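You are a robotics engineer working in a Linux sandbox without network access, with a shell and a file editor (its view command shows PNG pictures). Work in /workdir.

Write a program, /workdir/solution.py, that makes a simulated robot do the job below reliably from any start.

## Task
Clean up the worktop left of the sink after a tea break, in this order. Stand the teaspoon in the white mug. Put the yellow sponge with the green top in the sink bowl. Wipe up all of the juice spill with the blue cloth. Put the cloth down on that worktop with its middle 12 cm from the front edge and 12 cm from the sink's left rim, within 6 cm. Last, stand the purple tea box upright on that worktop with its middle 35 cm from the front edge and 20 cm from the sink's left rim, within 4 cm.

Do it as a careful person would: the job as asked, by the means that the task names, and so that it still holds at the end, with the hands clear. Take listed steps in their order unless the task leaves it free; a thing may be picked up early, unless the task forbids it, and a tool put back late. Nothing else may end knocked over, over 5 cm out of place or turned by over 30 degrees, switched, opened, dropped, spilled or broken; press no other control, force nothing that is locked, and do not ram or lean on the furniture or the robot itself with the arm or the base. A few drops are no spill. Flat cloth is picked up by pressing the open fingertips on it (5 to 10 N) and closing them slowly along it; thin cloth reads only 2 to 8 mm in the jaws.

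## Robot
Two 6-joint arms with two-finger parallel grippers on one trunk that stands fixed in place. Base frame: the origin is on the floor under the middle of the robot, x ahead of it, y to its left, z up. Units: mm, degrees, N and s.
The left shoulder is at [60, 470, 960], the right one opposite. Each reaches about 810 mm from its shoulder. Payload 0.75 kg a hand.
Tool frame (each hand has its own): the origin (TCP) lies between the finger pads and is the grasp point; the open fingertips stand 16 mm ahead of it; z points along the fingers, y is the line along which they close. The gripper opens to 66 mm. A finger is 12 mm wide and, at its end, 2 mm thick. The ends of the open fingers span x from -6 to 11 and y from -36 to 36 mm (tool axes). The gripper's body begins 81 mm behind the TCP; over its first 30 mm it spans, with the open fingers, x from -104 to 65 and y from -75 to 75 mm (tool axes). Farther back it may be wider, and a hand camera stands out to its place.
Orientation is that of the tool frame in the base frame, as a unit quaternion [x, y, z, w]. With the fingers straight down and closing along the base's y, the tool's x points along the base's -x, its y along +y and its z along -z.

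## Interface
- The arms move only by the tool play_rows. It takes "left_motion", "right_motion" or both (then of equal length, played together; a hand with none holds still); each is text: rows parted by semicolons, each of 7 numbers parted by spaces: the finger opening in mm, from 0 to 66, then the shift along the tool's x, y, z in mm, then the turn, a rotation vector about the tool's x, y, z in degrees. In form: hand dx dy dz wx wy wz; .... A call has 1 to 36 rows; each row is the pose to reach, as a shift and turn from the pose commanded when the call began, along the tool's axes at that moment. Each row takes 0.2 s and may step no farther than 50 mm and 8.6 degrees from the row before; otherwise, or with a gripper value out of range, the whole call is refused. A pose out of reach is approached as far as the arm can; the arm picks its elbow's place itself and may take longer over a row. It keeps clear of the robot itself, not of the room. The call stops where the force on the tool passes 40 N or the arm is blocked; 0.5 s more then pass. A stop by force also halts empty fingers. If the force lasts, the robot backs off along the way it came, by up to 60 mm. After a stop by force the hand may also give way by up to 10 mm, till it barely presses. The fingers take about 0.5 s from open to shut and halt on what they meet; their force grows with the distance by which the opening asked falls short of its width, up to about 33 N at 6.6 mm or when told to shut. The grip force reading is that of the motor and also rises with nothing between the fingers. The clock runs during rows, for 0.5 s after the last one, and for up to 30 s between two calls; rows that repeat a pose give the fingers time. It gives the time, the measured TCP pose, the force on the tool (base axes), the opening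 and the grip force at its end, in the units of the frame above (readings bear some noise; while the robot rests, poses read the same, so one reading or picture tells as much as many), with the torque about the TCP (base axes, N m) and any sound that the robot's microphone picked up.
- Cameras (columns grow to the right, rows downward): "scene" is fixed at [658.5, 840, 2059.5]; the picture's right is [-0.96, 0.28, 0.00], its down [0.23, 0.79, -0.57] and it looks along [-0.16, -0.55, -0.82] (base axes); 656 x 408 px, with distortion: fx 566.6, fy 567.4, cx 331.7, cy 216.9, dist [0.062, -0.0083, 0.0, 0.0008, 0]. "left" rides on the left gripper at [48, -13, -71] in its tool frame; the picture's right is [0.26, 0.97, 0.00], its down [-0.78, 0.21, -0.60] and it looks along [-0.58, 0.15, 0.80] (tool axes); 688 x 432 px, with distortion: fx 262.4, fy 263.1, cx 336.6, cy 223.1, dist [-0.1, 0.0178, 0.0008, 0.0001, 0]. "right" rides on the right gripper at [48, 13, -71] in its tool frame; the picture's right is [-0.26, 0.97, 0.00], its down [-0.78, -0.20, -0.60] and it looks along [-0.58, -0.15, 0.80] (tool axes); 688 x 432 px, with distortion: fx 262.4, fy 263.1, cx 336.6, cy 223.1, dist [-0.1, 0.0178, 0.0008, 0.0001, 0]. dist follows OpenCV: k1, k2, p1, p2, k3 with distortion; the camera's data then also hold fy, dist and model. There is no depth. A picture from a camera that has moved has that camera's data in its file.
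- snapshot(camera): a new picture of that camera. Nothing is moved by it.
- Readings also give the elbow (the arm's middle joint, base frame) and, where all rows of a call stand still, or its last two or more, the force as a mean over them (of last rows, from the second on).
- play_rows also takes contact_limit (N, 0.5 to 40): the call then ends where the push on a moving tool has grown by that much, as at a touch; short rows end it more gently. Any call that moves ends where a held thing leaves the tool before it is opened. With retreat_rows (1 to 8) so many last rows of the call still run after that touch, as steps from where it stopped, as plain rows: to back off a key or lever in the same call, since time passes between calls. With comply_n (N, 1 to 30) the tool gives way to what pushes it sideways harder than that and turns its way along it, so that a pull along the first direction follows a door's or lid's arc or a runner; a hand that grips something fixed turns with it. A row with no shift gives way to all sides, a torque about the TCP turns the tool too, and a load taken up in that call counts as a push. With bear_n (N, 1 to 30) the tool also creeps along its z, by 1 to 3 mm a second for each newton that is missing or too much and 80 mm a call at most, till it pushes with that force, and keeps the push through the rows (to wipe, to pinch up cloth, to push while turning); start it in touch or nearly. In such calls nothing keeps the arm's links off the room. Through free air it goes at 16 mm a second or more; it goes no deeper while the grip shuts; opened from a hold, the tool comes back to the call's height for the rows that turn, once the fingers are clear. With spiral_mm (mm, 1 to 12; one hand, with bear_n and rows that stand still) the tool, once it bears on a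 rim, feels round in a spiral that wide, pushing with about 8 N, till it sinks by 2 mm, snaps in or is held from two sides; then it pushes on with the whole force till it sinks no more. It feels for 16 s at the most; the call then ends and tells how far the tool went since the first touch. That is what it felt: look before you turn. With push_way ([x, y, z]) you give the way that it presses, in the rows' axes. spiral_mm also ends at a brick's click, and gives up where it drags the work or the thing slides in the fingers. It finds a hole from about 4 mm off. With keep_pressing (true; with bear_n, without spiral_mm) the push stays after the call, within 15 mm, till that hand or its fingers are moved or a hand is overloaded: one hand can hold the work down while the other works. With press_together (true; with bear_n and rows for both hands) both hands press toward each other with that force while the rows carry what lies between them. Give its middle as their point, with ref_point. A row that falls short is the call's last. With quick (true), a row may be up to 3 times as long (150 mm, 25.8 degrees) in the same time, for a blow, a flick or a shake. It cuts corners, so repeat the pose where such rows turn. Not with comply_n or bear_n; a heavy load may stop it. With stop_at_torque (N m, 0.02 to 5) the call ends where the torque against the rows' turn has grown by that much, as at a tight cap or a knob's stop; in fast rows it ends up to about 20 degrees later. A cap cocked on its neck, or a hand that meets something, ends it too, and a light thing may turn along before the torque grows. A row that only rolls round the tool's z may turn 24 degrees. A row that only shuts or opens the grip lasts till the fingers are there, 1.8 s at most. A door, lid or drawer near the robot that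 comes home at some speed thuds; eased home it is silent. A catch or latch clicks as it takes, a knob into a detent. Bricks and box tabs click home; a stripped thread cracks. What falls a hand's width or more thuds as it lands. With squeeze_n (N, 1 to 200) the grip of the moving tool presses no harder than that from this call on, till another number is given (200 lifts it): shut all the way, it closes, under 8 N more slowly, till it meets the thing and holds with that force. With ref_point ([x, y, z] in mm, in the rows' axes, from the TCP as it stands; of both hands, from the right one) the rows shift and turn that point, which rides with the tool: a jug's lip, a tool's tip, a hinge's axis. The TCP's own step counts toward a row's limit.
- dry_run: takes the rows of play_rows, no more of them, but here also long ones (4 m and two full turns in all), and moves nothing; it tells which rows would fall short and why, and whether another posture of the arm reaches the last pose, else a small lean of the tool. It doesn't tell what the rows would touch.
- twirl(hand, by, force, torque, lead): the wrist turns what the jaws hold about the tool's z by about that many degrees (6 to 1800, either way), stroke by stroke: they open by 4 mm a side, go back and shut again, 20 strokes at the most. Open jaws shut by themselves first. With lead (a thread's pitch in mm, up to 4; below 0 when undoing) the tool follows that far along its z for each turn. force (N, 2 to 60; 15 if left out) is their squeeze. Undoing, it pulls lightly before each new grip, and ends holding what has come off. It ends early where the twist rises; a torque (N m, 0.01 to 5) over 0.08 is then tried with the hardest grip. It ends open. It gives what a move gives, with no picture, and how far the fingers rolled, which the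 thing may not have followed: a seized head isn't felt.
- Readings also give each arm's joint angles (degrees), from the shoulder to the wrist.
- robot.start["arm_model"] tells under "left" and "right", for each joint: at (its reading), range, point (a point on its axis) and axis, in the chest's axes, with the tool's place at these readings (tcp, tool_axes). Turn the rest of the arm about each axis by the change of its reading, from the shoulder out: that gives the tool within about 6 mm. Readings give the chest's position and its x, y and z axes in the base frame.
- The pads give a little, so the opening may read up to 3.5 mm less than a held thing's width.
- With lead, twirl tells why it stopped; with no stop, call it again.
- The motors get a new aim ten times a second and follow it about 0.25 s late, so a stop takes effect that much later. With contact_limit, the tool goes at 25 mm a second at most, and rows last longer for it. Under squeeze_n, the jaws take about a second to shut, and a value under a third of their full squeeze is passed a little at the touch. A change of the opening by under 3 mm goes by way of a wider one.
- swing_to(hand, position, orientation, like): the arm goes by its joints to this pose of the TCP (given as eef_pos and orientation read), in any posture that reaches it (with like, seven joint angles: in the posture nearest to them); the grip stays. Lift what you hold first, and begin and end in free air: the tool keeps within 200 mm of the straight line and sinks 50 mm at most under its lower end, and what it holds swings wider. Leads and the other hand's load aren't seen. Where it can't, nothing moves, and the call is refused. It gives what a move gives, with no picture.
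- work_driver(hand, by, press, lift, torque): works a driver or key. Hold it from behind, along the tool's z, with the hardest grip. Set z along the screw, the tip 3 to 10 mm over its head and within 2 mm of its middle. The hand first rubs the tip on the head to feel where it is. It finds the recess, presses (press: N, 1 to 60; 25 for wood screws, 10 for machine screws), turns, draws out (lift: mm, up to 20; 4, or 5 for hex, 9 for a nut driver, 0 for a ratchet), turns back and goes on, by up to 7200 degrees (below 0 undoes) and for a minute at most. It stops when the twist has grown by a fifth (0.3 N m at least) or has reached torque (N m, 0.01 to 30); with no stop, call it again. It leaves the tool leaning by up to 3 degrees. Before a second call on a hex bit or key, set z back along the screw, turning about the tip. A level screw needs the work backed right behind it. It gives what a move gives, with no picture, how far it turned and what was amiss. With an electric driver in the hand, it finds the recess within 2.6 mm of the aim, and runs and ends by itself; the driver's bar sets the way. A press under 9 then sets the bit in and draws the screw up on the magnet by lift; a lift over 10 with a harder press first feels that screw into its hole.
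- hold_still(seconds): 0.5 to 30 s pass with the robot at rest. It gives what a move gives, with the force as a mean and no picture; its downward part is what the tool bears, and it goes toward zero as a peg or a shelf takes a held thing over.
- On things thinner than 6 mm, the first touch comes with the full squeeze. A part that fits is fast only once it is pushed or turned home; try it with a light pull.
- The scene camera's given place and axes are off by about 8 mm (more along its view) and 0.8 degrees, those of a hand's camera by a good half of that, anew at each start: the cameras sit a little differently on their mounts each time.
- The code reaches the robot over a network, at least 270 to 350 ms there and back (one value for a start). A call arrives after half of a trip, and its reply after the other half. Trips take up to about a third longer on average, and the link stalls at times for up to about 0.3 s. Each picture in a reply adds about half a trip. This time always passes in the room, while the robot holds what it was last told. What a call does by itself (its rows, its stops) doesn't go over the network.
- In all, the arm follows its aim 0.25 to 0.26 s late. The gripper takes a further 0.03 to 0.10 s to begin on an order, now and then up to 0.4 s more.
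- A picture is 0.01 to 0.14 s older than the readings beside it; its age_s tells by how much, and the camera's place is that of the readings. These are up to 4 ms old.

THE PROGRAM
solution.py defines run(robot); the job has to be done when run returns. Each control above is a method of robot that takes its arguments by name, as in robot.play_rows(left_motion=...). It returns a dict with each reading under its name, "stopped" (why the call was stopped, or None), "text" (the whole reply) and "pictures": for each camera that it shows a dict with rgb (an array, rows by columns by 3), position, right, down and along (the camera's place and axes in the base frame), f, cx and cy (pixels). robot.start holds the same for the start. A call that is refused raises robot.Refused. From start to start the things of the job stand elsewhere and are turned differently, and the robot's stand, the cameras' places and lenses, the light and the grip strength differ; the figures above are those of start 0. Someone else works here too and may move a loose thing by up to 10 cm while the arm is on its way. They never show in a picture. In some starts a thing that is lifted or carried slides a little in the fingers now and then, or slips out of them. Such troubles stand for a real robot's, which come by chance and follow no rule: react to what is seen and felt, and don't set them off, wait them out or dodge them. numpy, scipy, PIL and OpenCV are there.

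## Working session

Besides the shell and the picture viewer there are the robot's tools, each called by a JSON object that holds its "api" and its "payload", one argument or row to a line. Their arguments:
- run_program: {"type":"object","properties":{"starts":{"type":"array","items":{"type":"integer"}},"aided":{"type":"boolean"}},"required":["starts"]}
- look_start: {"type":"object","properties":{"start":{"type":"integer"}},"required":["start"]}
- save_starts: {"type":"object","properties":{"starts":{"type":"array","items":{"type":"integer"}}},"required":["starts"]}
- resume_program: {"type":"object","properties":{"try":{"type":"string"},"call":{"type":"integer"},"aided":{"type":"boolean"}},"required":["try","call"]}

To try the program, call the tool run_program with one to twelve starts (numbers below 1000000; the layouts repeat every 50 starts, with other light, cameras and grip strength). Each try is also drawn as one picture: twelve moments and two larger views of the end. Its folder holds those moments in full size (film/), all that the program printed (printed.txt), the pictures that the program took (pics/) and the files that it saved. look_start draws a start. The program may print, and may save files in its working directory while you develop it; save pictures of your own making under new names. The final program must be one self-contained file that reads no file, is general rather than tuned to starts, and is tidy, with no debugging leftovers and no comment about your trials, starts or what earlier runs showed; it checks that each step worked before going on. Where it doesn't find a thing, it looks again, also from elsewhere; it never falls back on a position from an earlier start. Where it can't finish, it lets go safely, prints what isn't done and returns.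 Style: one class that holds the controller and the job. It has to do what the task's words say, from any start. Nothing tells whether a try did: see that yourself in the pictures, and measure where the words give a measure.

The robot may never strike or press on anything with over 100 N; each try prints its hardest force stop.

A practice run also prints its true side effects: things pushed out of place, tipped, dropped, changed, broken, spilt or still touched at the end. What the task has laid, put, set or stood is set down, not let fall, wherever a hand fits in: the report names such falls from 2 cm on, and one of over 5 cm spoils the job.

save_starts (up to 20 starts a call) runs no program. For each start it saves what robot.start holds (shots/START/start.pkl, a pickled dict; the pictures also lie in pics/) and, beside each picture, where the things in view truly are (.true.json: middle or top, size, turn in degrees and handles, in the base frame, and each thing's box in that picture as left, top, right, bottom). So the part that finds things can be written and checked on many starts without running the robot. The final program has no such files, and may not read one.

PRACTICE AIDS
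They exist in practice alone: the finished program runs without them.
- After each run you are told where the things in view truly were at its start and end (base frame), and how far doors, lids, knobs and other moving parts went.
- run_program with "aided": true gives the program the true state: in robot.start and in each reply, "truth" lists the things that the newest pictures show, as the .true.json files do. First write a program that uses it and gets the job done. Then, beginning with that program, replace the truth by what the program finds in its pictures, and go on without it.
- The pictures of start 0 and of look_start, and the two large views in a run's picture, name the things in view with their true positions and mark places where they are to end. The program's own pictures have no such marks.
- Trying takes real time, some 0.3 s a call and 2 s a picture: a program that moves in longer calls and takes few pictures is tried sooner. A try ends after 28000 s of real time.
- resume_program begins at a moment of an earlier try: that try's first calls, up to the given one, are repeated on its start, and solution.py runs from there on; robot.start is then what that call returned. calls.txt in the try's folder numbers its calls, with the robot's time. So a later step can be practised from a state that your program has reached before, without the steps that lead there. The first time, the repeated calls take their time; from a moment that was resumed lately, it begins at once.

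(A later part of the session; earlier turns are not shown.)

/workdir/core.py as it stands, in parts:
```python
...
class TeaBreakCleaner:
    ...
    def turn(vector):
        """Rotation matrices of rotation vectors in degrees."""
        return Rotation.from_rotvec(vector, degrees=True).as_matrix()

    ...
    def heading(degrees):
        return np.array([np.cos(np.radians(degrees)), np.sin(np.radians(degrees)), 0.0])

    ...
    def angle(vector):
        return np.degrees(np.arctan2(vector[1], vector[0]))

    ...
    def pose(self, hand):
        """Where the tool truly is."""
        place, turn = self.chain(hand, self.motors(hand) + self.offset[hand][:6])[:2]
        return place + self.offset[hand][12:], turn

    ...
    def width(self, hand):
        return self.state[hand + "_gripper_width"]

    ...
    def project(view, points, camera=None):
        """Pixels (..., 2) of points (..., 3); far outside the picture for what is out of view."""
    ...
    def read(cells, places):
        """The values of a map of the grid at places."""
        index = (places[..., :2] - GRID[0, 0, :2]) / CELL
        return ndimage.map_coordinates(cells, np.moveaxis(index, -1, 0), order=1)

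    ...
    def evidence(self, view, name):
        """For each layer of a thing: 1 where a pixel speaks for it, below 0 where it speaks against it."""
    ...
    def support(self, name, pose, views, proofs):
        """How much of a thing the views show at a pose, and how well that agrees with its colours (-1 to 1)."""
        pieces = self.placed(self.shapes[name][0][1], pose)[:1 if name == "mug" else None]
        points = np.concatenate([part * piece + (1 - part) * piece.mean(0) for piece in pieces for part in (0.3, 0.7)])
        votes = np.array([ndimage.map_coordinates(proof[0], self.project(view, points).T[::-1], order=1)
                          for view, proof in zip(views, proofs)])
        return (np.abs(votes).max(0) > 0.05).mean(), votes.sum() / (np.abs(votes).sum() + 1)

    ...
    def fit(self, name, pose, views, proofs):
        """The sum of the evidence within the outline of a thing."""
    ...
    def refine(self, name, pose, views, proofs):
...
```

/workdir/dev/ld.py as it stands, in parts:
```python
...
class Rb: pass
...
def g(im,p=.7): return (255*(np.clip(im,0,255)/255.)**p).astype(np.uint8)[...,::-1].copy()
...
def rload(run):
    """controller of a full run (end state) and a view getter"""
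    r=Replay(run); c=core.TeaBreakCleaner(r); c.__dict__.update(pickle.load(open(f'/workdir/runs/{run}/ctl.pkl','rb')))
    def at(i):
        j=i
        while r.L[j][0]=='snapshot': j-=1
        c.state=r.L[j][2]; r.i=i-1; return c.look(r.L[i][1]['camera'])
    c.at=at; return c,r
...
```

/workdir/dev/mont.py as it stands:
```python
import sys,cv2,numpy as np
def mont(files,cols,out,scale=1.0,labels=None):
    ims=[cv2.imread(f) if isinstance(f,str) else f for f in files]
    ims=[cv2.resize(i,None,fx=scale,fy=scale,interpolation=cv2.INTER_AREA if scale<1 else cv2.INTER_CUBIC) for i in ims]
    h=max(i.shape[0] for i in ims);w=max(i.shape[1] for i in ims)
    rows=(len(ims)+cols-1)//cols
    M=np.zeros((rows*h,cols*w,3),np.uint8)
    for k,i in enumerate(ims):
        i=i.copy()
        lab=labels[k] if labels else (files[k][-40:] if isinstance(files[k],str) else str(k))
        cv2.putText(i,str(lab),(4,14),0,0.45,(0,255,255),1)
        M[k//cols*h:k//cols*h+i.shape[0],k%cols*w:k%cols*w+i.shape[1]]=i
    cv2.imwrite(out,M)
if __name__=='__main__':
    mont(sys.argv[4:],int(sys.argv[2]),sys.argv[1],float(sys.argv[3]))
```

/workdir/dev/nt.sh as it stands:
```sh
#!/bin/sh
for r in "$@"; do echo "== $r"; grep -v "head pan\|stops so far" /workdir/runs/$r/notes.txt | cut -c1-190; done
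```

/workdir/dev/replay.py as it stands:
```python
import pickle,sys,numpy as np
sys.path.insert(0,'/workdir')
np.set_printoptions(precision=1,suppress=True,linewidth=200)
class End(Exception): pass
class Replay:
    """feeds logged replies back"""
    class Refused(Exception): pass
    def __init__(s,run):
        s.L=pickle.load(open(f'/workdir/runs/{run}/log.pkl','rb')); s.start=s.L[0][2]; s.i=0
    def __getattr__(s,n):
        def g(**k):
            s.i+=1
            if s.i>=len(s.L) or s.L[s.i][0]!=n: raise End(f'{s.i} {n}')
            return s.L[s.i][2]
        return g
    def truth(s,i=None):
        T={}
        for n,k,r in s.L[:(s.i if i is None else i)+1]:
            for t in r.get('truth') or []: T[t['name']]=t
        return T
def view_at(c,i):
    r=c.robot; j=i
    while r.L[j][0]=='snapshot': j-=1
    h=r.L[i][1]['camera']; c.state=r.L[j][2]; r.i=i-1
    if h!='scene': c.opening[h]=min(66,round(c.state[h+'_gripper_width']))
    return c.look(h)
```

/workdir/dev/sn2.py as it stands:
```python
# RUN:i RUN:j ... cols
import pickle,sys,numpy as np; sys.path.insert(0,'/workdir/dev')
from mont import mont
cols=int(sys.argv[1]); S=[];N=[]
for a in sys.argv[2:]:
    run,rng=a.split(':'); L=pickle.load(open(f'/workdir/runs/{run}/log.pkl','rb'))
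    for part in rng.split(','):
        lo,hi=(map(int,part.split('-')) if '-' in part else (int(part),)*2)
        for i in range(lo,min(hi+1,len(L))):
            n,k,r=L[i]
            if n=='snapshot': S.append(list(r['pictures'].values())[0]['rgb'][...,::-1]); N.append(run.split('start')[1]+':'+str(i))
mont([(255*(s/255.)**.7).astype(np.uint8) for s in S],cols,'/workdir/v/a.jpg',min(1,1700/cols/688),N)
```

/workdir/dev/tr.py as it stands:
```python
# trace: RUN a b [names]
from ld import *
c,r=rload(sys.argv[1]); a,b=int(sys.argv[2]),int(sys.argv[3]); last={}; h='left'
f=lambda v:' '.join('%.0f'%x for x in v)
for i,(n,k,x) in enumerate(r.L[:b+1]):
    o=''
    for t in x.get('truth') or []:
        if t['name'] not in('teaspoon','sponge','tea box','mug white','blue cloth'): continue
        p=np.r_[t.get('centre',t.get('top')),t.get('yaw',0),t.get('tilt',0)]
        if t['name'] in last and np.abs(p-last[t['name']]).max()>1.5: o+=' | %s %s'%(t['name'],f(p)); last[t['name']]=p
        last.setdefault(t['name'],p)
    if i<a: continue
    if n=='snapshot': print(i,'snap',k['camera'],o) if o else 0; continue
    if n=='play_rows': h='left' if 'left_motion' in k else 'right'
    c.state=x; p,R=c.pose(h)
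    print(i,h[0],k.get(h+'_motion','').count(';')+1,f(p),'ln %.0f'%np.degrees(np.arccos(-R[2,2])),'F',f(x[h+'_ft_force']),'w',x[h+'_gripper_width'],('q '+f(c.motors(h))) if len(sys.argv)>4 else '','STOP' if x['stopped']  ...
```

{"api": "run_program", "payload": {
  "starts": [200,203,204,206,211,213,215,216],
  "aided": true
}}

```text
start 200: the program ran to its end; ended at 145 s after 78 calls; force stops 0; side effects: none; picture: runs/026_start200/film.png
truly, at the start (base frame, mm): teaspoon middle [510.0, 293.0, 857.0], turned -107.0 degrees; mug white top [532.0, 424.0, 857.0], turned 177.0 degrees; sponge middle [367.0, 27.0, 866.0]; sink bowl top [675.0, -267.0, 712.0], turned -90.0 degrees; blue cloth middle [394.0, -153.0, 856.0], its own corners [[345.0, -40.0, 851.0], [347.0, -58.0, 860.0], [361.0, -43.0, 857.0], [359.0, -48.0, 855.0]], 27% lying open; left worktop top [688.0, 580.0, 850.0], turned -90.0 degrees; tea box middle [386.0, 227.0, 889.0], turned 94.0 degrees; mug middle [514.0, 425.0, 897.0], turned 177.0 degrees
truly, at the end (base frame, mm): teaspoon middle [544.0, 405.0, 922.0], turned 156.0 degrees; mug white top [532.0, 424.0, 857.0], turned 177.0 degrees; sponge middle [367.0, 27.0, 866.0]; sink bowl top [675.0, -267.0, 712.0], turned -90.0 degrees; blue cloth middle [394.0, -153.0, 856.0], its own corners [[345.0, -40.0, 851.0], [347.0, -58.0, 860.0], [361.0, -43.0, 857.0], [359.0, -48.0, 855.0]], 27% lying open; left worktop top [688.0, 580.0, 850.0], turned -90.0 degrees; tea box middle [386.0, 227.0, 889.0], turned 94.0 degrees; mug middle [514.0, 425.0, 897.0], turned 177.0 degrees
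w 1.4 tilt 79 mid [36.3 -6.5  2.2] foot [90.8  2.1  8.1]
True [852.0, 992.0]

start 203: the program ran to its end; ended at 90 s after 47 calls; force stops 0; side effects: none; picture: runs/026_start203/film.png
truly, at the start (base frame, mm): teaspoon middle [487.0, 178.0, 857.0], turned 80.0 degrees; mug white top [594.0, 303.0, 857.0], turned 13.0 degrees; sponge middle [391.0, 80.0, 866.0]; sink bowl top [675.0, -267.0, 712.0], turned -90.0 degrees; blue cloth middle [394.0, -153.0, 856.0], its own corners [[345.0, -40.0, 851.0], [347.0, -58.0, 860.0], [361.0, -43.0, 857.0], [359.0, -48.0, 855.0]], 27% lying open; left worktop top [688.0, 580.0, 850.0], turned -90.0 degrees; tea box middle [371.0, 229.0, 889.0], turned -93.0 degrees; sink plug middle [616.0, 880.0, 873.0], turned -90.0 degrees
truly, at the end (base frame, mm): teaspoon middle [487.0, 178.0, 857.0], turned 80.0 degrees; mug white top [594.0, 303.0, 857.0], turned 13.0 degrees; sponge middle [391.0, 80.0, 866.0]; sink bowl top [675.0, -267.0, 712.0], turned -90.0 degrees; blue cloth middle [394.0, -153.0, 856.0], its own corners [[345.0, -40.0, 851.0], [347.0, -58.0, 860.0], [361.0, -43.0, 857.0], [359.0, -48.0, 855.0]], 27% lying open; left worktop top [688.0, 580.0, 850.0], turned -90.0 degrees; tea box middle [371.0, 229.0, 889.0], turned -93.0 degrees; mug middle [611.0, 307.0, 897.0], turned 13.0 degrees
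CRASH atenate(self.placed(self.shapes[name][0][1], pose)), pose)
    ~~~~~~~~~^^^^^^^^^^^^^^^^^^^^^^^^^^^^^^^^^^^^^^^^^^^^^^^^^^^^^^^^^^^^^^^^^^^^^^^^^^^^^^
  File "solution.py", line 904, in take
    raise Mishap(f"the fingers have missed the {name}")
<run_path>.Mishap: the fingers have missed the spoon

start 204: the program ran to its end; ended at 104 s after 54 calls; force stops 0; side effects: none; picture: runs/026_start204/film.png
truly, at the start (base frame, mm): teaspoon middle [490.0, 187.0, 857.0], turned 6.0 degrees; mug white top [534.0, 318.0, 857.0], turned -65.0 degrees; sponge middle [382.0, 2.0, 866.0]; sink bowl top [626.0, -317.0, 712.0], turned -90.0 degrees; blue cloth middle [344.0, -203.0, 856.0], its own corners [[295.0, -90.0, 851.0], [297.0, -108.0, 860.0], [311.0, -93.0, 857.0], [309.0, -98.0, 855.0]], 27% lying open; tea box middle [327.0, 175.0, 889.0], turned -68.0 degrees; mug middle [542.0, 302.0, 897.0], turned -65.0 degrees
truly, at the end (base frame, mm): teaspoon middle [456.0, 183.0, 857.0], turned 35.0 degrees; sponge middle [382.0, 2.0, 866.0]; sink bowl top [626.0, -317.0, 712.0], turned -90.0 degrees; blue cloth middle [344.0, -203.0, 856.0], its own corners [[295.0, -90.0, 851.0], [297.0, -108.0, 860.0], [311.0, -93.0, 857.0], [309.0, -98.0, 855.0]], 27% lying open; tea box middle [327.0, 175.0, 889.0], turned -68.0 degrees
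w 1.3 tilt 81 mid [41.1  0.6  3.2] foot [88.3 -1.9  9.4]
CRASH ~~~~~~~^^^^^^^^^^^^^^^^^^^^
  File "solution.py", line 278, in play
    raise Mishap(f"the {hand} arm was stopped: {stop or 'a pose is out of reach'}")
<run_path>.Mishap: the left arm was stopped: stopped in row 8 (left hand): the held thing left the tool; the commanded pose is now the measured one

start 206: the program ran to its end; ended at 88 s after 49 calls; force stops 0; side effects: spoon is still touched; picture: runs/026_start206/film.png
truly, at the start (base frame, mm): teaspoon middle [514.0, 185.0, 857.0], turned -101.0 degrees; mug white top [483.0, 420.0, 857.0], turned 169.0 degrees; sponge middle [326.0, 87.0, 866.0]; sink bowl top [625.0, -267.0, 712.0], turned -90.0 degrees; blue cloth middle [344.0, -153.0, 856.0], its own corners [[295.0, -40.0, 851.0], [297.0, -58.0, 860.0], [311.0, -43.0, 857.0], [309.0, -48.0, 855.0]], 27% lying open; left worktop top [638.0, 580.0, 850.0], turned -90.0 degrees; tea box middle [319.0, 216.0, 889.0], turned -78.0 degrees; mug middle [466.0, 423.0, 897.0], turned 169.0 degrees
truly, at the end (base frame, mm): teaspoon middle [516.0, 181.0, 857.0], turned -104.0 degrees; mug white top [483.0, 420.0, 857.0], turned 169.0 degrees; sponge middle [326.0, 87.0, 866.0]; sink bowl top [625.0, -267.0, 712.0], turned -90.0 degrees; blue cloth middle [344.0, -153.0, 856.0], its own corners [[295.0, -40.0, 851.0], [297.0, -58.0, 860.0], [311.0, -43.0, 857.0], [309.0, -48.0, 855.0]], 27% lying open; left worktop top [638.0, 580.0, 850.0], turned -90.0 degrees; tea box middle [319.0, 216.0, 889.0], turned -78.0 degrees; mug middle [466.0, 423.0, 897.0], turned 169.0 degrees; tissue box middle [892.0, 118.0, 903.0], turned -91.0 degrees; tissue middle [892.0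, 121.0, 955.0], its own corners [[866.0, 189.0, 929.0], [895.0, 83.0, 927.0], [884.0, 66.0, 1025.0], [905.0, 186.0, 972.0]], 24% lying open; tissue box lid middle [892.0, 118.0, 954.0], turned -91.0 degrees
truly, parts that move: tap spout turns from 0 (shut) to 100 (open) degrees: 0 at the start, 0 to 0 on the way, 0 at the end
CRASH atenate(self.placed(self.shapes[name][0][1], pose)), pose)
    ~~~~~~~~~^^^^^^^^^^^^^^^^^^^^^^^^^^^^^^^^^^^^^^^^^^^^^^^^^^^^^^^^^^^^^^^^^^^^^^^^^^^^^^
  File "solution.py", line 904, in take
    raise Mishap(f"the fingers have missed the {name}")
<run_path>.Mishap: the fingers have missed the spoon

start 211: the program ran to its end; ended at 92 s after 50 calls; force stops 0; side effects: spoon is still touched; picture: runs/026_start211/film.png
truly, at the start (base frame, mm): teaspoon middle [435.0, 103.0, 857.0], turned -130.0 degrees; sponge middle [423.0, -39.0, 866.0]; sink bowl top [626.0, -317.0, 712.0], turned -90.0 degrees; blue cloth middle [344.0, -203.0, 856.0], its own corners [[295.0, -90.0, 851.0], [297.0, -108.0, 860.0], [311.0, -93.0, 857.0], [309.0, -98.0, 855.0]], 27% lying open; tea box middle [325.0, 170.0, 889.0], turned -90.0 degrees; mug middle [559.0, 299.0, 897.0], turned -4.0 degrees
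truly, at the end (base frame, mm): teaspoon middle [438.0, 98.0, 857.0], turned -130.0 degrees; sponge middle [423.0, -39.0, 866.0]; sink bowl top [626.0, -317.0, 712.0], turned -90.0 degrees; blue cloth middle [344.0, -203.0, 856.0], its own corners [[295.0, -90.0, 851.0], [297.0, -108.0, 860.0], [311.0, -93.0, 857.0], [309.0, -98.0, 855.0]], 27% lying open; tea box middle [325.0, 170.0, 889.0], turned -90.0 degrees; mug middle [559.0, 299.0, 897.0], turned -4.0 degrees; tissue box middle [892.0, 68.0, 903.0], turned -90.0 degrees; tissue middle [892.0, 71.0, 955.0], its own corners [[866.0, 139.0, 929.0], [895.0, 33.0, 927.0], [884.0, 16.0, 1025.0], [905.0, 136.0, 972.0]], 24% lying open; tissue box lid middle [892.0, 68.0, 954.0], turned -90.0 degrees
CRASH atenate(self.placed(self.shapes[name][0][1], pose)), pose)
    ~~~~~~~~~^^^^^^^^^^^^^^^^^^^^^^^^^^^^^^^^^^^^^^^^^^^^^^^^^^^^^^^^^^^^^^^^^^^^^^^^^^^^^^
  File "solution.py", line 904, in take
    raise Mishap(f"the fingers have missed the {name}")
<run_path>.Mishap: the fingers have missed the spoon

start 213: the program ran to its end; ended at 146 s after 78 calls; force stops 1, the hardest at 40 N; side effects: none; picture: runs/026_start213/film.png
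truly, at the start (base frame, mm): teaspoon middle [472.0, 171.0, 857.0], turned -110.0 degrees; mug white top [527.0, 366.0, 857.0], turned -66.0 degrees; sponge middle [420.0, -20.0, 866.0]; sink bowl top [626.0, -317.0, 712.0], turned -90.0 degrees; blue cloth middle [344.0, -203.0, 856.0], its own corners [[295.0, -90.0, 851.0], [297.0, -108.0, 860.0], [311.0, -93.0, 857.0], [309.0, -98.0, 855.0]], 27% lying open; tea box middle [336.0, 181.0, 889.0], turned -106.0 degrees; mug middle [534.0, 350.0, 897.0], turned -66.0 degrees
truly, at the end (base frame, mm): teaspoon middle [544.0, 361.0, 920.0], turned -169.0 degrees; mug white top [527.0, 366.0, 857.0], turned -66.0 degrees; sponge middle [420.0, -20.0, 866.0]; sink bowl top [626.0, -317.0, 712.0], turned -90.0 degrees; blue cloth middle [344.0, -203.0, 856.0], its own corners [[295.0, -90.0, 851.0], [297.0, -108.0, 860.0], [311.0, -93.0, 857.0], [309.0, -98.0, 855.0]], 27% lying open; left worktop top [638.0, 530.0, 850.0], turned -90.0 degrees; tea box middle [336.0, 181.0, 889.0], turned -106.0 degrees; mug middle [534.0, 350.0, 897.0], turned -66.0 degrees
w 1.3 tilt 80 mid [41.6 -2.   4. ] foot [89.3  0.6 12.5]
False [851.0, 988.0]

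start 215: the program ran to its end; ended at 92 s after 51 calls; force stops 0; side effects: spoon is still touched; picture: runs/026_start215/film.png
truly, at the start (base frame, mm): teaspoon middle [411.0, 175.0, 857.0], turned 97.0 degrees; mug white top [565.0, 340.0, 857.0], turned 21.0 degrees; sponge middle [350.0, 22.0, 866.0]; sink bowl top [625.0, -317.0, 712.0], turned -90.0 degrees; blue cloth middle [344.0, -203.0, 856.0], its own corners [[295.0, -90.0, 851.0], [297.0, -108.0, 860.0], [311.0, -93.0, 857.0], [309.0, -98.0, 855.0]], 27% lying open; left worktop top [638.0, 530.0, 850.0], turned -90.0 degrees; tea box middle [327.0, 170.0, 889.0], turned -90.0 degrees; mug middle [582.0, 346.0, 897.0], turned 21.0 degrees
truly, at the end (base frame, mm): teaspoon middle [395.0, 172.0, 857.0], turned 112.0 degrees; mug white top [565.0, 340.0, 857.0], turned 21.0 degrees; sponge middle [350.0, 22.0, 866.0]; sink bowl top [625.0, -317.0, 712.0], turned -90.0 degrees; blue cloth middle [344.0, -203.0, 856.0], its own corners [[295.0, -90.0, 851.0], [297.0, -108.0, 860.0], [311.0, -93.0, 857.0], [309.0, -98.0, 855.0]], 27% lying open; left worktop top [638.0, 530.0, 850.0], turned -90.0 degrees; tea box middle [327.0, 170.0, 889.0], turned -90.0 degrees; mug middle [582.0, 346.0, 897.0], turned 21.0 degrees; box of nitrile gloves middle [428.0, 304.0, 499.0], turned -90.0 degrees
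CRASH atenate(self.placed(self.shapes[name][0][1], pose)), pose)
    ~~~~~~~~~^^^^^^^^^^^^^^^^^^^^^^^^^^^^^^^^^^^^^^^^^^^^^^^^^^^^^^^^^^^^^^^^^^^^^^^^^^^^^^
  File "solution.py", line 904, in take
    raise Mishap(f"the fingers have missed the {name}")
<run_path>.Mishap: the fingers have missed the spoon

start 216: the program ran to its end; ended at 92 s after 50 calls; force stops 0; side effects: spoon is still touched; picture: runs/026_start216/film.png
truly, at the start (base frame, mm): teaspoon middle [501.0, 220.0, 857.0], turned -73.0 degrees; sponge middle [390.0, 11.0, 866.0]; sink bowl top [625.0, -317.0, 712.0], turned -90.0 degrees; blue cloth middle [344.0, -203.0, 856.0], its own corners [[295.0, -90.0, 851.0], [297.0, -108.0, 860.0], [311.0, -93.0, 857.0], [309.0, -98.0, 855.0]], 27% lying open; left worktop top [638.0, 530.0, 850.0], turned -90.0 degrees; tea box middle [341.0, 173.0, 889.0], turned -147.0 degrees; sink plug middle [632.0, 830.0, 873.0], turned -90.0 degrees
truly, at the end (base frame, mm): teaspoon middle [502.0, 217.0, 857.0], turned -81.0 degrees; mug white top [657.0, 258.0, 857.0], turned 157.0 degrees; sponge middle [390.0, 11.0, 866.0]; sink bowl top [625.0, -317.0, 712.0], turned -90.0 degrees; blue cloth middle [344.0, -203.0, 856.0], its own corners [[295.0, -90.0, 851.0], [297.0, -108.0, 860.0], [311.0, -93.0, 857.0], [309.0, -98.0, 855.0]], 27% lying open; left worktop top [638.0, 530.0, 850.0], turned -90.0 degrees; tea box middle [341.0, 173.0, 889.0], turned -147.0 degrees; mug middle [641.0, 265.0, 897.0], turned 157.0 degrees; tissue box middle [892.0, 68.0, 903.0], turned -91.0 degrees
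CRASH atenate(self.placed(self.shapes[name][0][1], pose)), pose)
    ~~~~~~~~~^^^^^^^^^^^^^^^^^^^^^^^^^^^^^^^^^^^^^^^^^^^^^^^^^^^^^^^^^^^^^^^^^^^^^^^^^^^^^^
  File "solution.py", line 904, in take
    raise Mishap(f"the fingers have missed the {name}")
<run_path>.Mishap: the fingers have missed the spoon
```

```bash
cd /workdir/dev; for r in 203 206 211 215 216; do sh nt.sh 026_start$r | grep "spoon [fg]"; python3 tr.py 026_start$r 41 52; done; sh nt.sh 026_start213 026_start200 | grep "handle\|down"; python3 tr.py 026_start204 49 55;  python3 sn2.py 3 026_start213:64-78 026_start200:73-78
```

```text
40 spoon found [485.1 228.3 850.   79.5] closer [-0.2 -4.   0.   0. ] 0.98 shift [-3.7 -0.9 -1.2]
47 spoon gripped [ 1.   0.1 -4.8] 0.10
41 l 3 466 137 878 ln 19 F 6 -6 4 w 28.0   
42 l 2 466 136 876 ln 19 F 5 -6 5 w 28.0   
43 l 2 466 136 875 ln 19 F 4 -4 4 w 28.0   
44 l 2 467 136 873 ln 19 F -0 3 3 w 28.0   
45 l 1 467 136 872 ln 19 F -6 6 2 w 15.2   
46 l 2 467 136 871 ln 19 F 2 -1 6 w 15.2   
47 l 2 467 136 870 ln 19 F 3 -2 5 w 0.1   
40 spoon found [509.7 135.8 850.  260. ] closer [-0.3  4.1  0.   0. ] 1.00 shift [-2.5  2.3 -2.4]
49 spoon gripped [ 2.5 -2.1 -2.8] 0.00
41 l 2 528 232 879 ln 37 F 1 -0 6 w 28.2   
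42 l 2 528 233 875 ln 37 F 4 -0 6 w 28.2   
43 l 2 528 233 872 ln 37 F 2 1 6 w 28.2   
44 l 2 527 232 868 ln 37 F -0 1 5 w 28.2   
45 l 2 528 232 867 ln 38 F 3 1 9 w 28.2   
46 l 2 528 232 867 ln 38 F 6 1 14 w 28.2   
47 l 1 528 233 866 ln 38 F 0 2 9 w 15.1   
48 l 2 528 233 866 ln 38 F -8 4 12 w 15.2   
49 l 2 529 231 866 ln 38 F -5 4 11 w 0.0    | teaspoon 516 181 857 -103 8
40 spoon found [403.3  67.2 850.  231.5] closer [4.1 4.4 0.  0. ] 1.00 shift [-4.5  1.6 -3.7]
50 spoon gripped [ 0.2 -3.3 -4. ] 0.10
41 l 3 467 143 878 ln 37 F 22 -11 -2 w 28.0   
42 l 3 468 143 876 ln 37 F -5 3 4 w 28.0   
43 l 2 468 143 875 ln 37 F 1 -0 6 w 28.0   
44 l 2 468 143 872 ln 37 F 4 -1 6 w 28.0   
45 l 2 468 143 869 ln 37 F 5 -2 6 w 28.0   
46 l 2 468 143 867 ln 37 F -8 6 6 w 28.0   
47 l 2 468 143 867 ln 37 F -6 5 10 w 28.2   
48 l 1 468 143 866 ln 37 F 12 -3 10 w 15.6   
49 l 2 468 143 866 ln 37 F 10 -1 14 w 15.5   
50 l 2 469 142 866 ln 37 F 6 -0 11 w 0.1    | teaspoon 438 98 857 -130 9
40 spoon found [407.9 216.5 850.   97.5] closer [ 1.7 -5.3  0.  -1.5] 1.00 shift [-4.8 -3.1  0.3]
51 spoon gripped [-1.4 -1.7  0.3] 0.00
41 l 2 421 127 883 ln 12 F 7 -5 6 w 28.0   
42 l 2 421 127 881 ln 12 F 6 -4 6 w 28.0   
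43 l 2 421 127 878 ln 12 F 3 -2 5 w 28.0   
44 l 2 420 127 875 ln 12 F 5 -4 5 w 28.0   
45 l 2 420 127 872 ln 12 F 4 -3 5 w 28.0   
46 l 2 421 127 870 ln 12 F 5 -4 7 w 28.0   
47 l 2 420 127 867 ln 12 F 4 -3 8 w 28.0   
48 l 2 420 127 866 ln 12 F 10 -6 14 w 27.3   
49 l 1 421 128 865 ln 12 F -6 7 6 w 14.8    | teaspoon 409 175 857 94 0
50 l 2 421 128 865 ln 12 F -1 2 10 w 14.7   
51 l 2 422 126 867 ln 11 F 9 -8 15 w 0.0    | teaspoon 395 172 857 112 18
40 spoon found [518.2 169.4 850.  286.5] closer [-1.8  4.2  0.   0. ] 1.00 shift [-3.5  2.  -2.1]
50 spoon gripped [ 3.6 -4.3 -2. ] 0.00
41 l 2 491 261 880 ln 28 F -3 2 4 w 27.7   
42 l 2 490 261 879 ln 28 F 2 -0 5 w 27.7   
43 l 2 491 260 875 ln 28 F 3 -1 6 w 27.7   
44 l 2 491 261 871 ln 28 F 0 0 5 w 27.7   
45 l 2 491 260 868 ln 28 F 4 -1 6 w 27.7   
46 l 2 492 260 868 ln 28 F 6 0 11 w 28.2   
47 l 2 492 260 868 ln 28 F 3 2 14 w 28.6   
48 l 1 492 261 867 ln 28 F 1 2 13 w 15.2   
49 l 2 492 261 867 ln 28 F 1 4 17 w 15.3   
50 l 2 494 259 868 ln 29 F 4 -0 14 w 0.0    | teaspoon 502 217 857 -81 10
66 spoon down [537.2 359.6 963.9] [ 1.5 -0.7  1.8]
78 handle [  0.   0.   0. 171.] 0.00 0.00
66 spoon down [540.2 408.5 961.9] [ 0.6 -2.6 -0.4]
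78 handle [  0.   0.   0. 315.] 1.00 0.47
49 l 2 445 186 868 ln 12 F 2 -1 13 w 28.1   
50 l 1 445 186 866 ln 12 F 2 0 9 w 15.1   
51 l 2 445 186 866 ln 12 F 3 -1 13 w 15.2   
52 l 2 445 186 866 ln 12 F 0 0 9 w 1.3    | teaspoon 483 203 860 37 80
53 l 5 444 186 890 ln 11 F -1 1 -10 w 1.3    | teaspoon 481 203 884 36 81
54 l 28 450 205 971 ln 18 F -14 8 -5 w 0.0  STOP  | teaspoon 456 183 857 35 18
```

View /workdir/v/a.jpg

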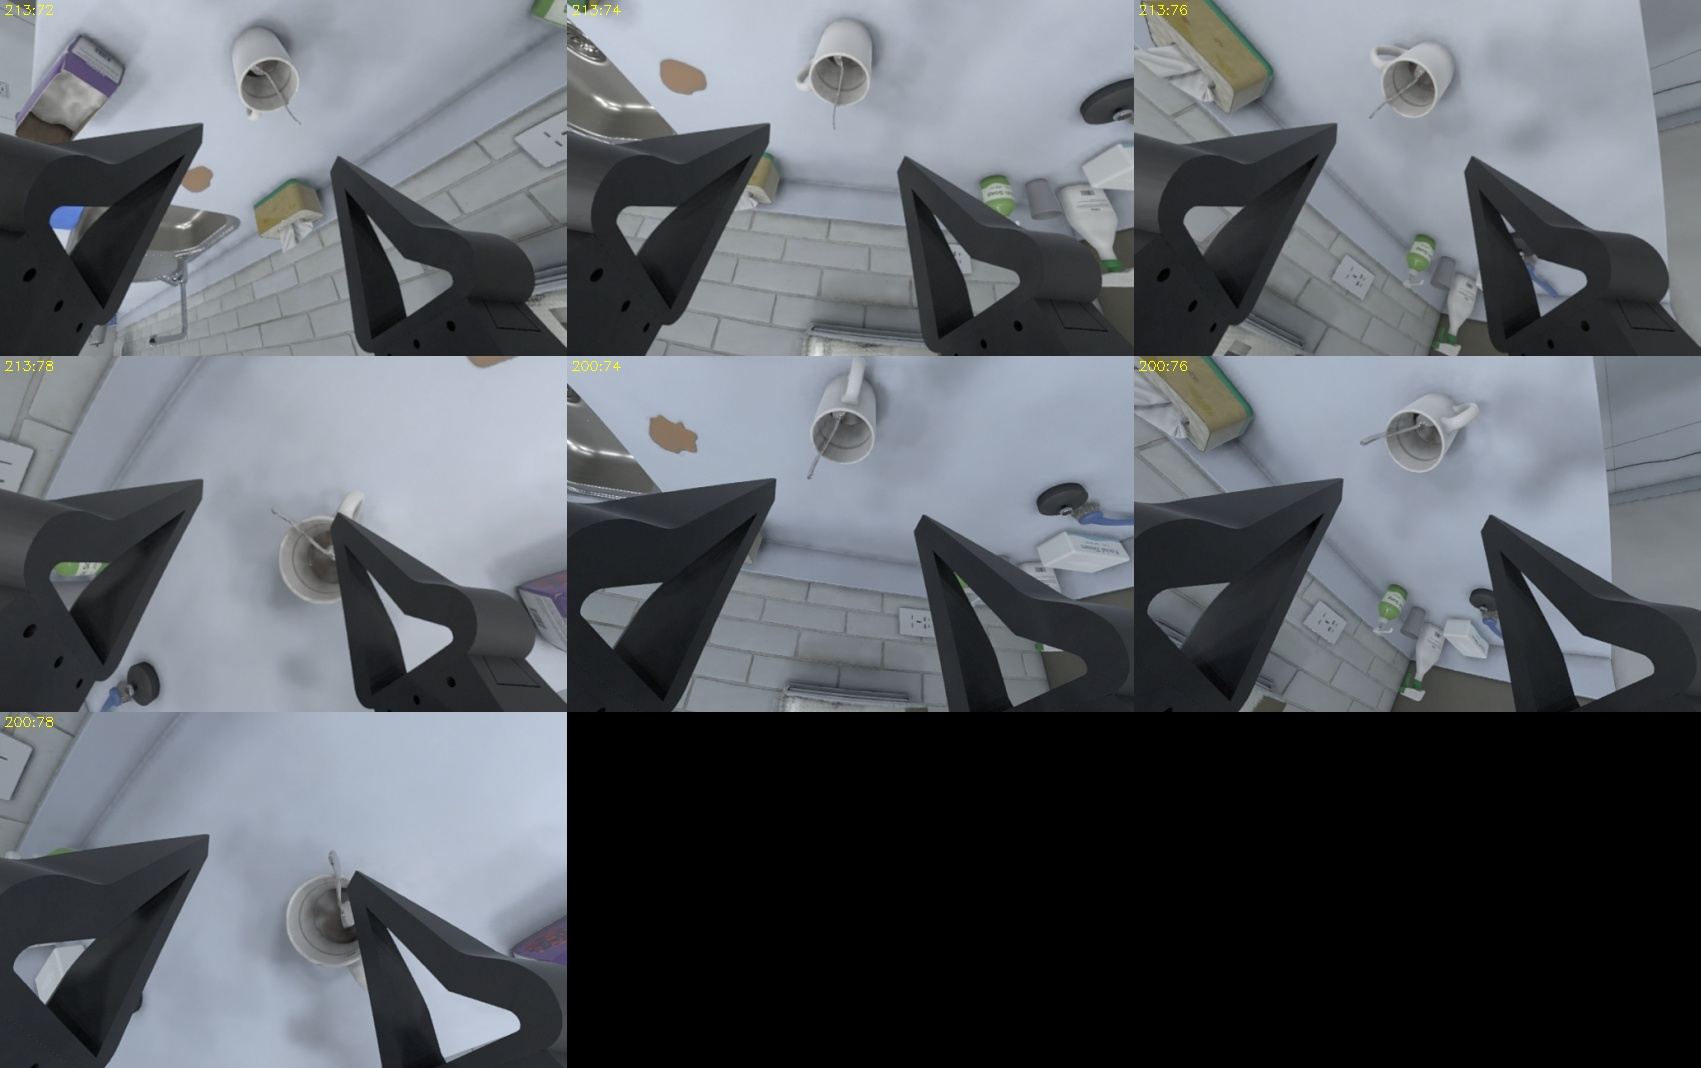

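```bash
cd /workdir/dev; cat > t27.py <<'EOF'
from ld import *
import re
for d in sorted(glob.glob('/workdir/runs/025_*')):
    run=os.path.basename(d); c,r=rload(run); N=open(d+'/notes.txt').read().split('\n')
    def tr(i):
        while i>=0:
            for t in r.L[i][2].get('truth') or []:
                if t['name']=='teaspoon': return t
            i-=1
    B=lambda t:np.array(t['centre'])+45*c.heading(t['yaw']); gauge=None
    for a,l in zip(N,N[1:]):
        if 'spoon gripped' in l:
            i=int(l.split()[0]); f=np.array(re.findall(r'\[(.*?)\]',a)[0].split(),float); j=int(a.split()[0])
            if gauge is None: gauge=(B(tr(j))-f[:3])*[1,1,0]
            c.state=r.L[i][2]; p,R=c.pose('left'); al=np.linalg.norm((p+R@core.FINGERTIP-f[:3])[:2])
            c.state=r.L[i+1][2]; p,R=c.pose('left'); t=tr(i+1); h=c.angle(R[:,1])-90; h+=180*(c.heading(h)@c.heading(t['yaw'])<0)
            print(run,i,c.width('left'),'%.0f'%al,((B(t)-gauge-p-R@core.FINGERTIP)@c.turn(h*core.UP)-[al,0,0]).round(),'%.0f'%((t['yaw']-h+180)%360-180))
EOF
python3 t27.py; cat > t28.py <<'EOF'
from ld import *
core.note=lambda *a:0
for d in sorted(sum([glob.glob('/workdir/runs/%s_*'%a) for a in sys.argv[1:]],[])):
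    run=os.path.basename(d); I=[l for l in open(d+'/notes.txt') if ' handle ' in l]
    if not I: continue
    c,r=rload(run); c.shapes=dict(core.THINGS,handle=core.SPOON_HANDLE); c.cloth=None; mug=c.places['mug']; T={}
    for l in I[:2]:
        i=int(l.split()[0])
        for n,k,x in r.L[:i]: T.update({t['name']:t for t in x.get('truth') or []})
        c.places={'mug':mug,'tea box':np.r_[T['tea box']['centre'][:2],850,T['tea box']['yaw']]}
        V=[c.at(j) for j in [j for j in range(i+1) if r.L[j][0]=='snapshot'][-4:]]; o=''
        for k in(1,3,5):
            P=[[cv2.dilate(c.evidence(v,'handle')[0],np.ones((k,k)))] for v in V]
            poses=[np.r_[mug[:3],h] for h in range(0,360,3)]; p=c.refine('handle',max(poses,key=lambda p:c.fit('handle',p,V,P)),V,P)
            o+=' | %4.1f %.2f %5.2f'%(np.linalg.norm(p[:3]-mug[:3]),*c.support('handle',p,V,P))
        print(run,i,'IN ' if T['teaspoon']['centre'][2]>900 else 'out',o)
EOF
python3 t28.py 023 026
```

```text
025_start158 54 7.6 94 [-1. -1.  7.] -0
023_start151 81 IN   |  2.5 1.00  1.00 |  3.5 1.00  1.00 |  4.1 1.00  1.00
023_start157 84 IN   |  2.0 1.00  1.00 |  3.0 1.00  1.00 |  3.0 1.00  1.00
023_start158 100 out  |  0.7 0.00  0.00 |  0.0 0.00  0.00 |  0.0 0.00  0.00
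023_start158 149 out  |  2.0 0.00  0.00 |  2.0 0.00  0.00 |  0.0 0.00  0.00
023_start162 97 out  |  2.0 1.00  0.37 |  2.0 1.00  0.51 |  0.0 1.00  0.79
023_start162 146 out  |  4.1 1.00  0.31 |  2.5 1.00  0.62 |  1.0 1.00  0.79
023_start165 117 out  |  1.0 0.00 -0.00 |  1.0 0.00 -0.00 |  1.0 0.00  0.00
023_start165 164 IN   |  3.0 1.00  1.00 |  3.0 1.00  1.00 |  3.0 1.00  1.00
023_start167 81 IN   |  3.5 1.00  0.99 |  4.5 1.00  1.00 |  4.5 1.00  1.00
023_start168 115 out  |  4.0 0.00  0.04 |  5.5 0.09  0.48 |  6.0 0.23  0.68
023_start168 164 out  |  5.0 0.03  0.13 |  6.1 0.09  0.53 |  7.1 0.50  0.84
023_start169 78 IN   |  4.0 1.00  1.00 |  4.0 1.00  1.00 |  4.1 1.00  1.00
026_start200 78 IN   |  0.0 1.00  0.47 |  0.5 1.00  0.91 |  1.5 1.00  0.99
026_start213 78 IN   |  0.0 0.00  0.00 |  0.0 0.00  0.00 |  3.0 1.00  0.83Traceback (most recent call last):
  File "/workdir/dev/t27.py", line 13, in <module>
    i=int(l.split()[0]); f=np.array(re.findall(r'\[(.*?)\]',a)[0].split(),float); j=int(a.split()[0])
                           ~~~~~~~~^^^^^^^^^^^^^^^^^^^^^^^^^^^^^^^^^^^^^^^^^^^^^
ValueError: could not convert string to float: "'stops"
```

```bash
cd /workdir/dev; sed -i "s/N=open(d+'\/notes.txt').read().split('\\\\n')/N=[l for l in open(d+'\/notes.txt') if ' spoon ' in l]/" t27.py; python3 t27.py; grep handle ../runs/023_start162/notes.txt; cat ../runs/023_start162/printed.txt; cat > t29.py <<'EOF'
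from ld import *
core.note=lambda *a:0
S=[]
for a in sys.argv[1:]:
    run,i=a.split(':'); i=int(i)
    c,r=rload(run); c.shapes=dict(core.THINGS,handle=core.SPOON_HANDLE); c.cloth=None; mug=c.places['mug']; T={}
    for n,k,x in r.L[:i]: T.update({t['name']:t for t in x.get('truth') or []})
    c.places={'mug':mug,'tea box':np.r_[T['tea box']['centre'][:2],850,T['tea box']['yaw']]}; print(mug,T['mug white']['top'])
    V=[c.at(j) for j in [j for j in range(i+1) if r.L[j][0]=='snapshot'][-4:]]
    for v in V:
        u=c.project(v,mug[:3]+[0,0,90]).astype(int); E=c.evidence(v,'handle')[0]
        for im in(g(v['rgb']),np.dstack([np.uint8(127+127*E.clip(-1,1))]*3)): S.append(cv2.getRectSubPix(im,(200,200),tuple(map(float,u))))
mont(S,8,'/workdir/v/a.jpg',1,['']*len(S))
EOF
python3 t29.py 023_start162:97 026_start213:78 023_start168:164 023_start167:81
```

```text
025_start158 54 7.6 94 [-1. -1.  7.] -0
025_start158 132 1.8 80 [-4.  9. 12.] 11
025_start162 57 6.9 66 [2. 2. 4.] 0
025_start162 179 1.8 70 [11.  8.  6.] 8
025_start162 220 8.2 83 [11.  2.  0.] -0
025_start162 261 1.4 73 [ 7. -5.  7.] -10
025_start165 68 1.6 76 [-3. 13.  9.] 10
025_start165 234 1.8 80 [2. 8. 9.] 11
025_start165 275 1.5 82 [ 3.  6. -2.] 11
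025_start165 316 6.4 78 [ 6. -1.  5.] 2
025_start168 51 0.1 79 [-1. 13. -2.] 11
025_start168 113 1.1 81 [ 1. 11. 10.] 10
025_start168 223 1.4 82 [-2. 11. 11.] 10
025_start168 265 1.4 66 [13. 11. 11.] 10
97 handle [  1.5  -0.1   0.  177. ] 0.00 0.00
146 handle [  5.   0.   0. 182.] 0.00 0.00
195 handle [  3.    0.3   0.  177. ] 0.00 0.00
244 handle [  1.   -0.1   0.  176.5] 0.00 0.00
stand the teaspoon in the mug: the spoon does not stay in its place
stand the teaspoon in the mug: the left hand cannot get at the spoon
stand the teaspoon in the mug: the left hand cannot get at the spoon
stand the teaspoon in the mug: the left hand cannot get at the spoon
stand the teaspoon in the mug: the left hand cannot get at the spoon
wipe up the juice: some juice is left
Not done: stand the teaspoon in the mug
[590.7 287.9 850.  292.5] [602.0, 270.0, 857.0]
[528.9 361.6 850.  294. ] [527.0, 366.0, 857.0]
[592.  332.  850.  270.5] [590.0, 337.0, 857.0]
[452.3 410.  850.  168. ] [451.0, 408.0, 857.0]
```

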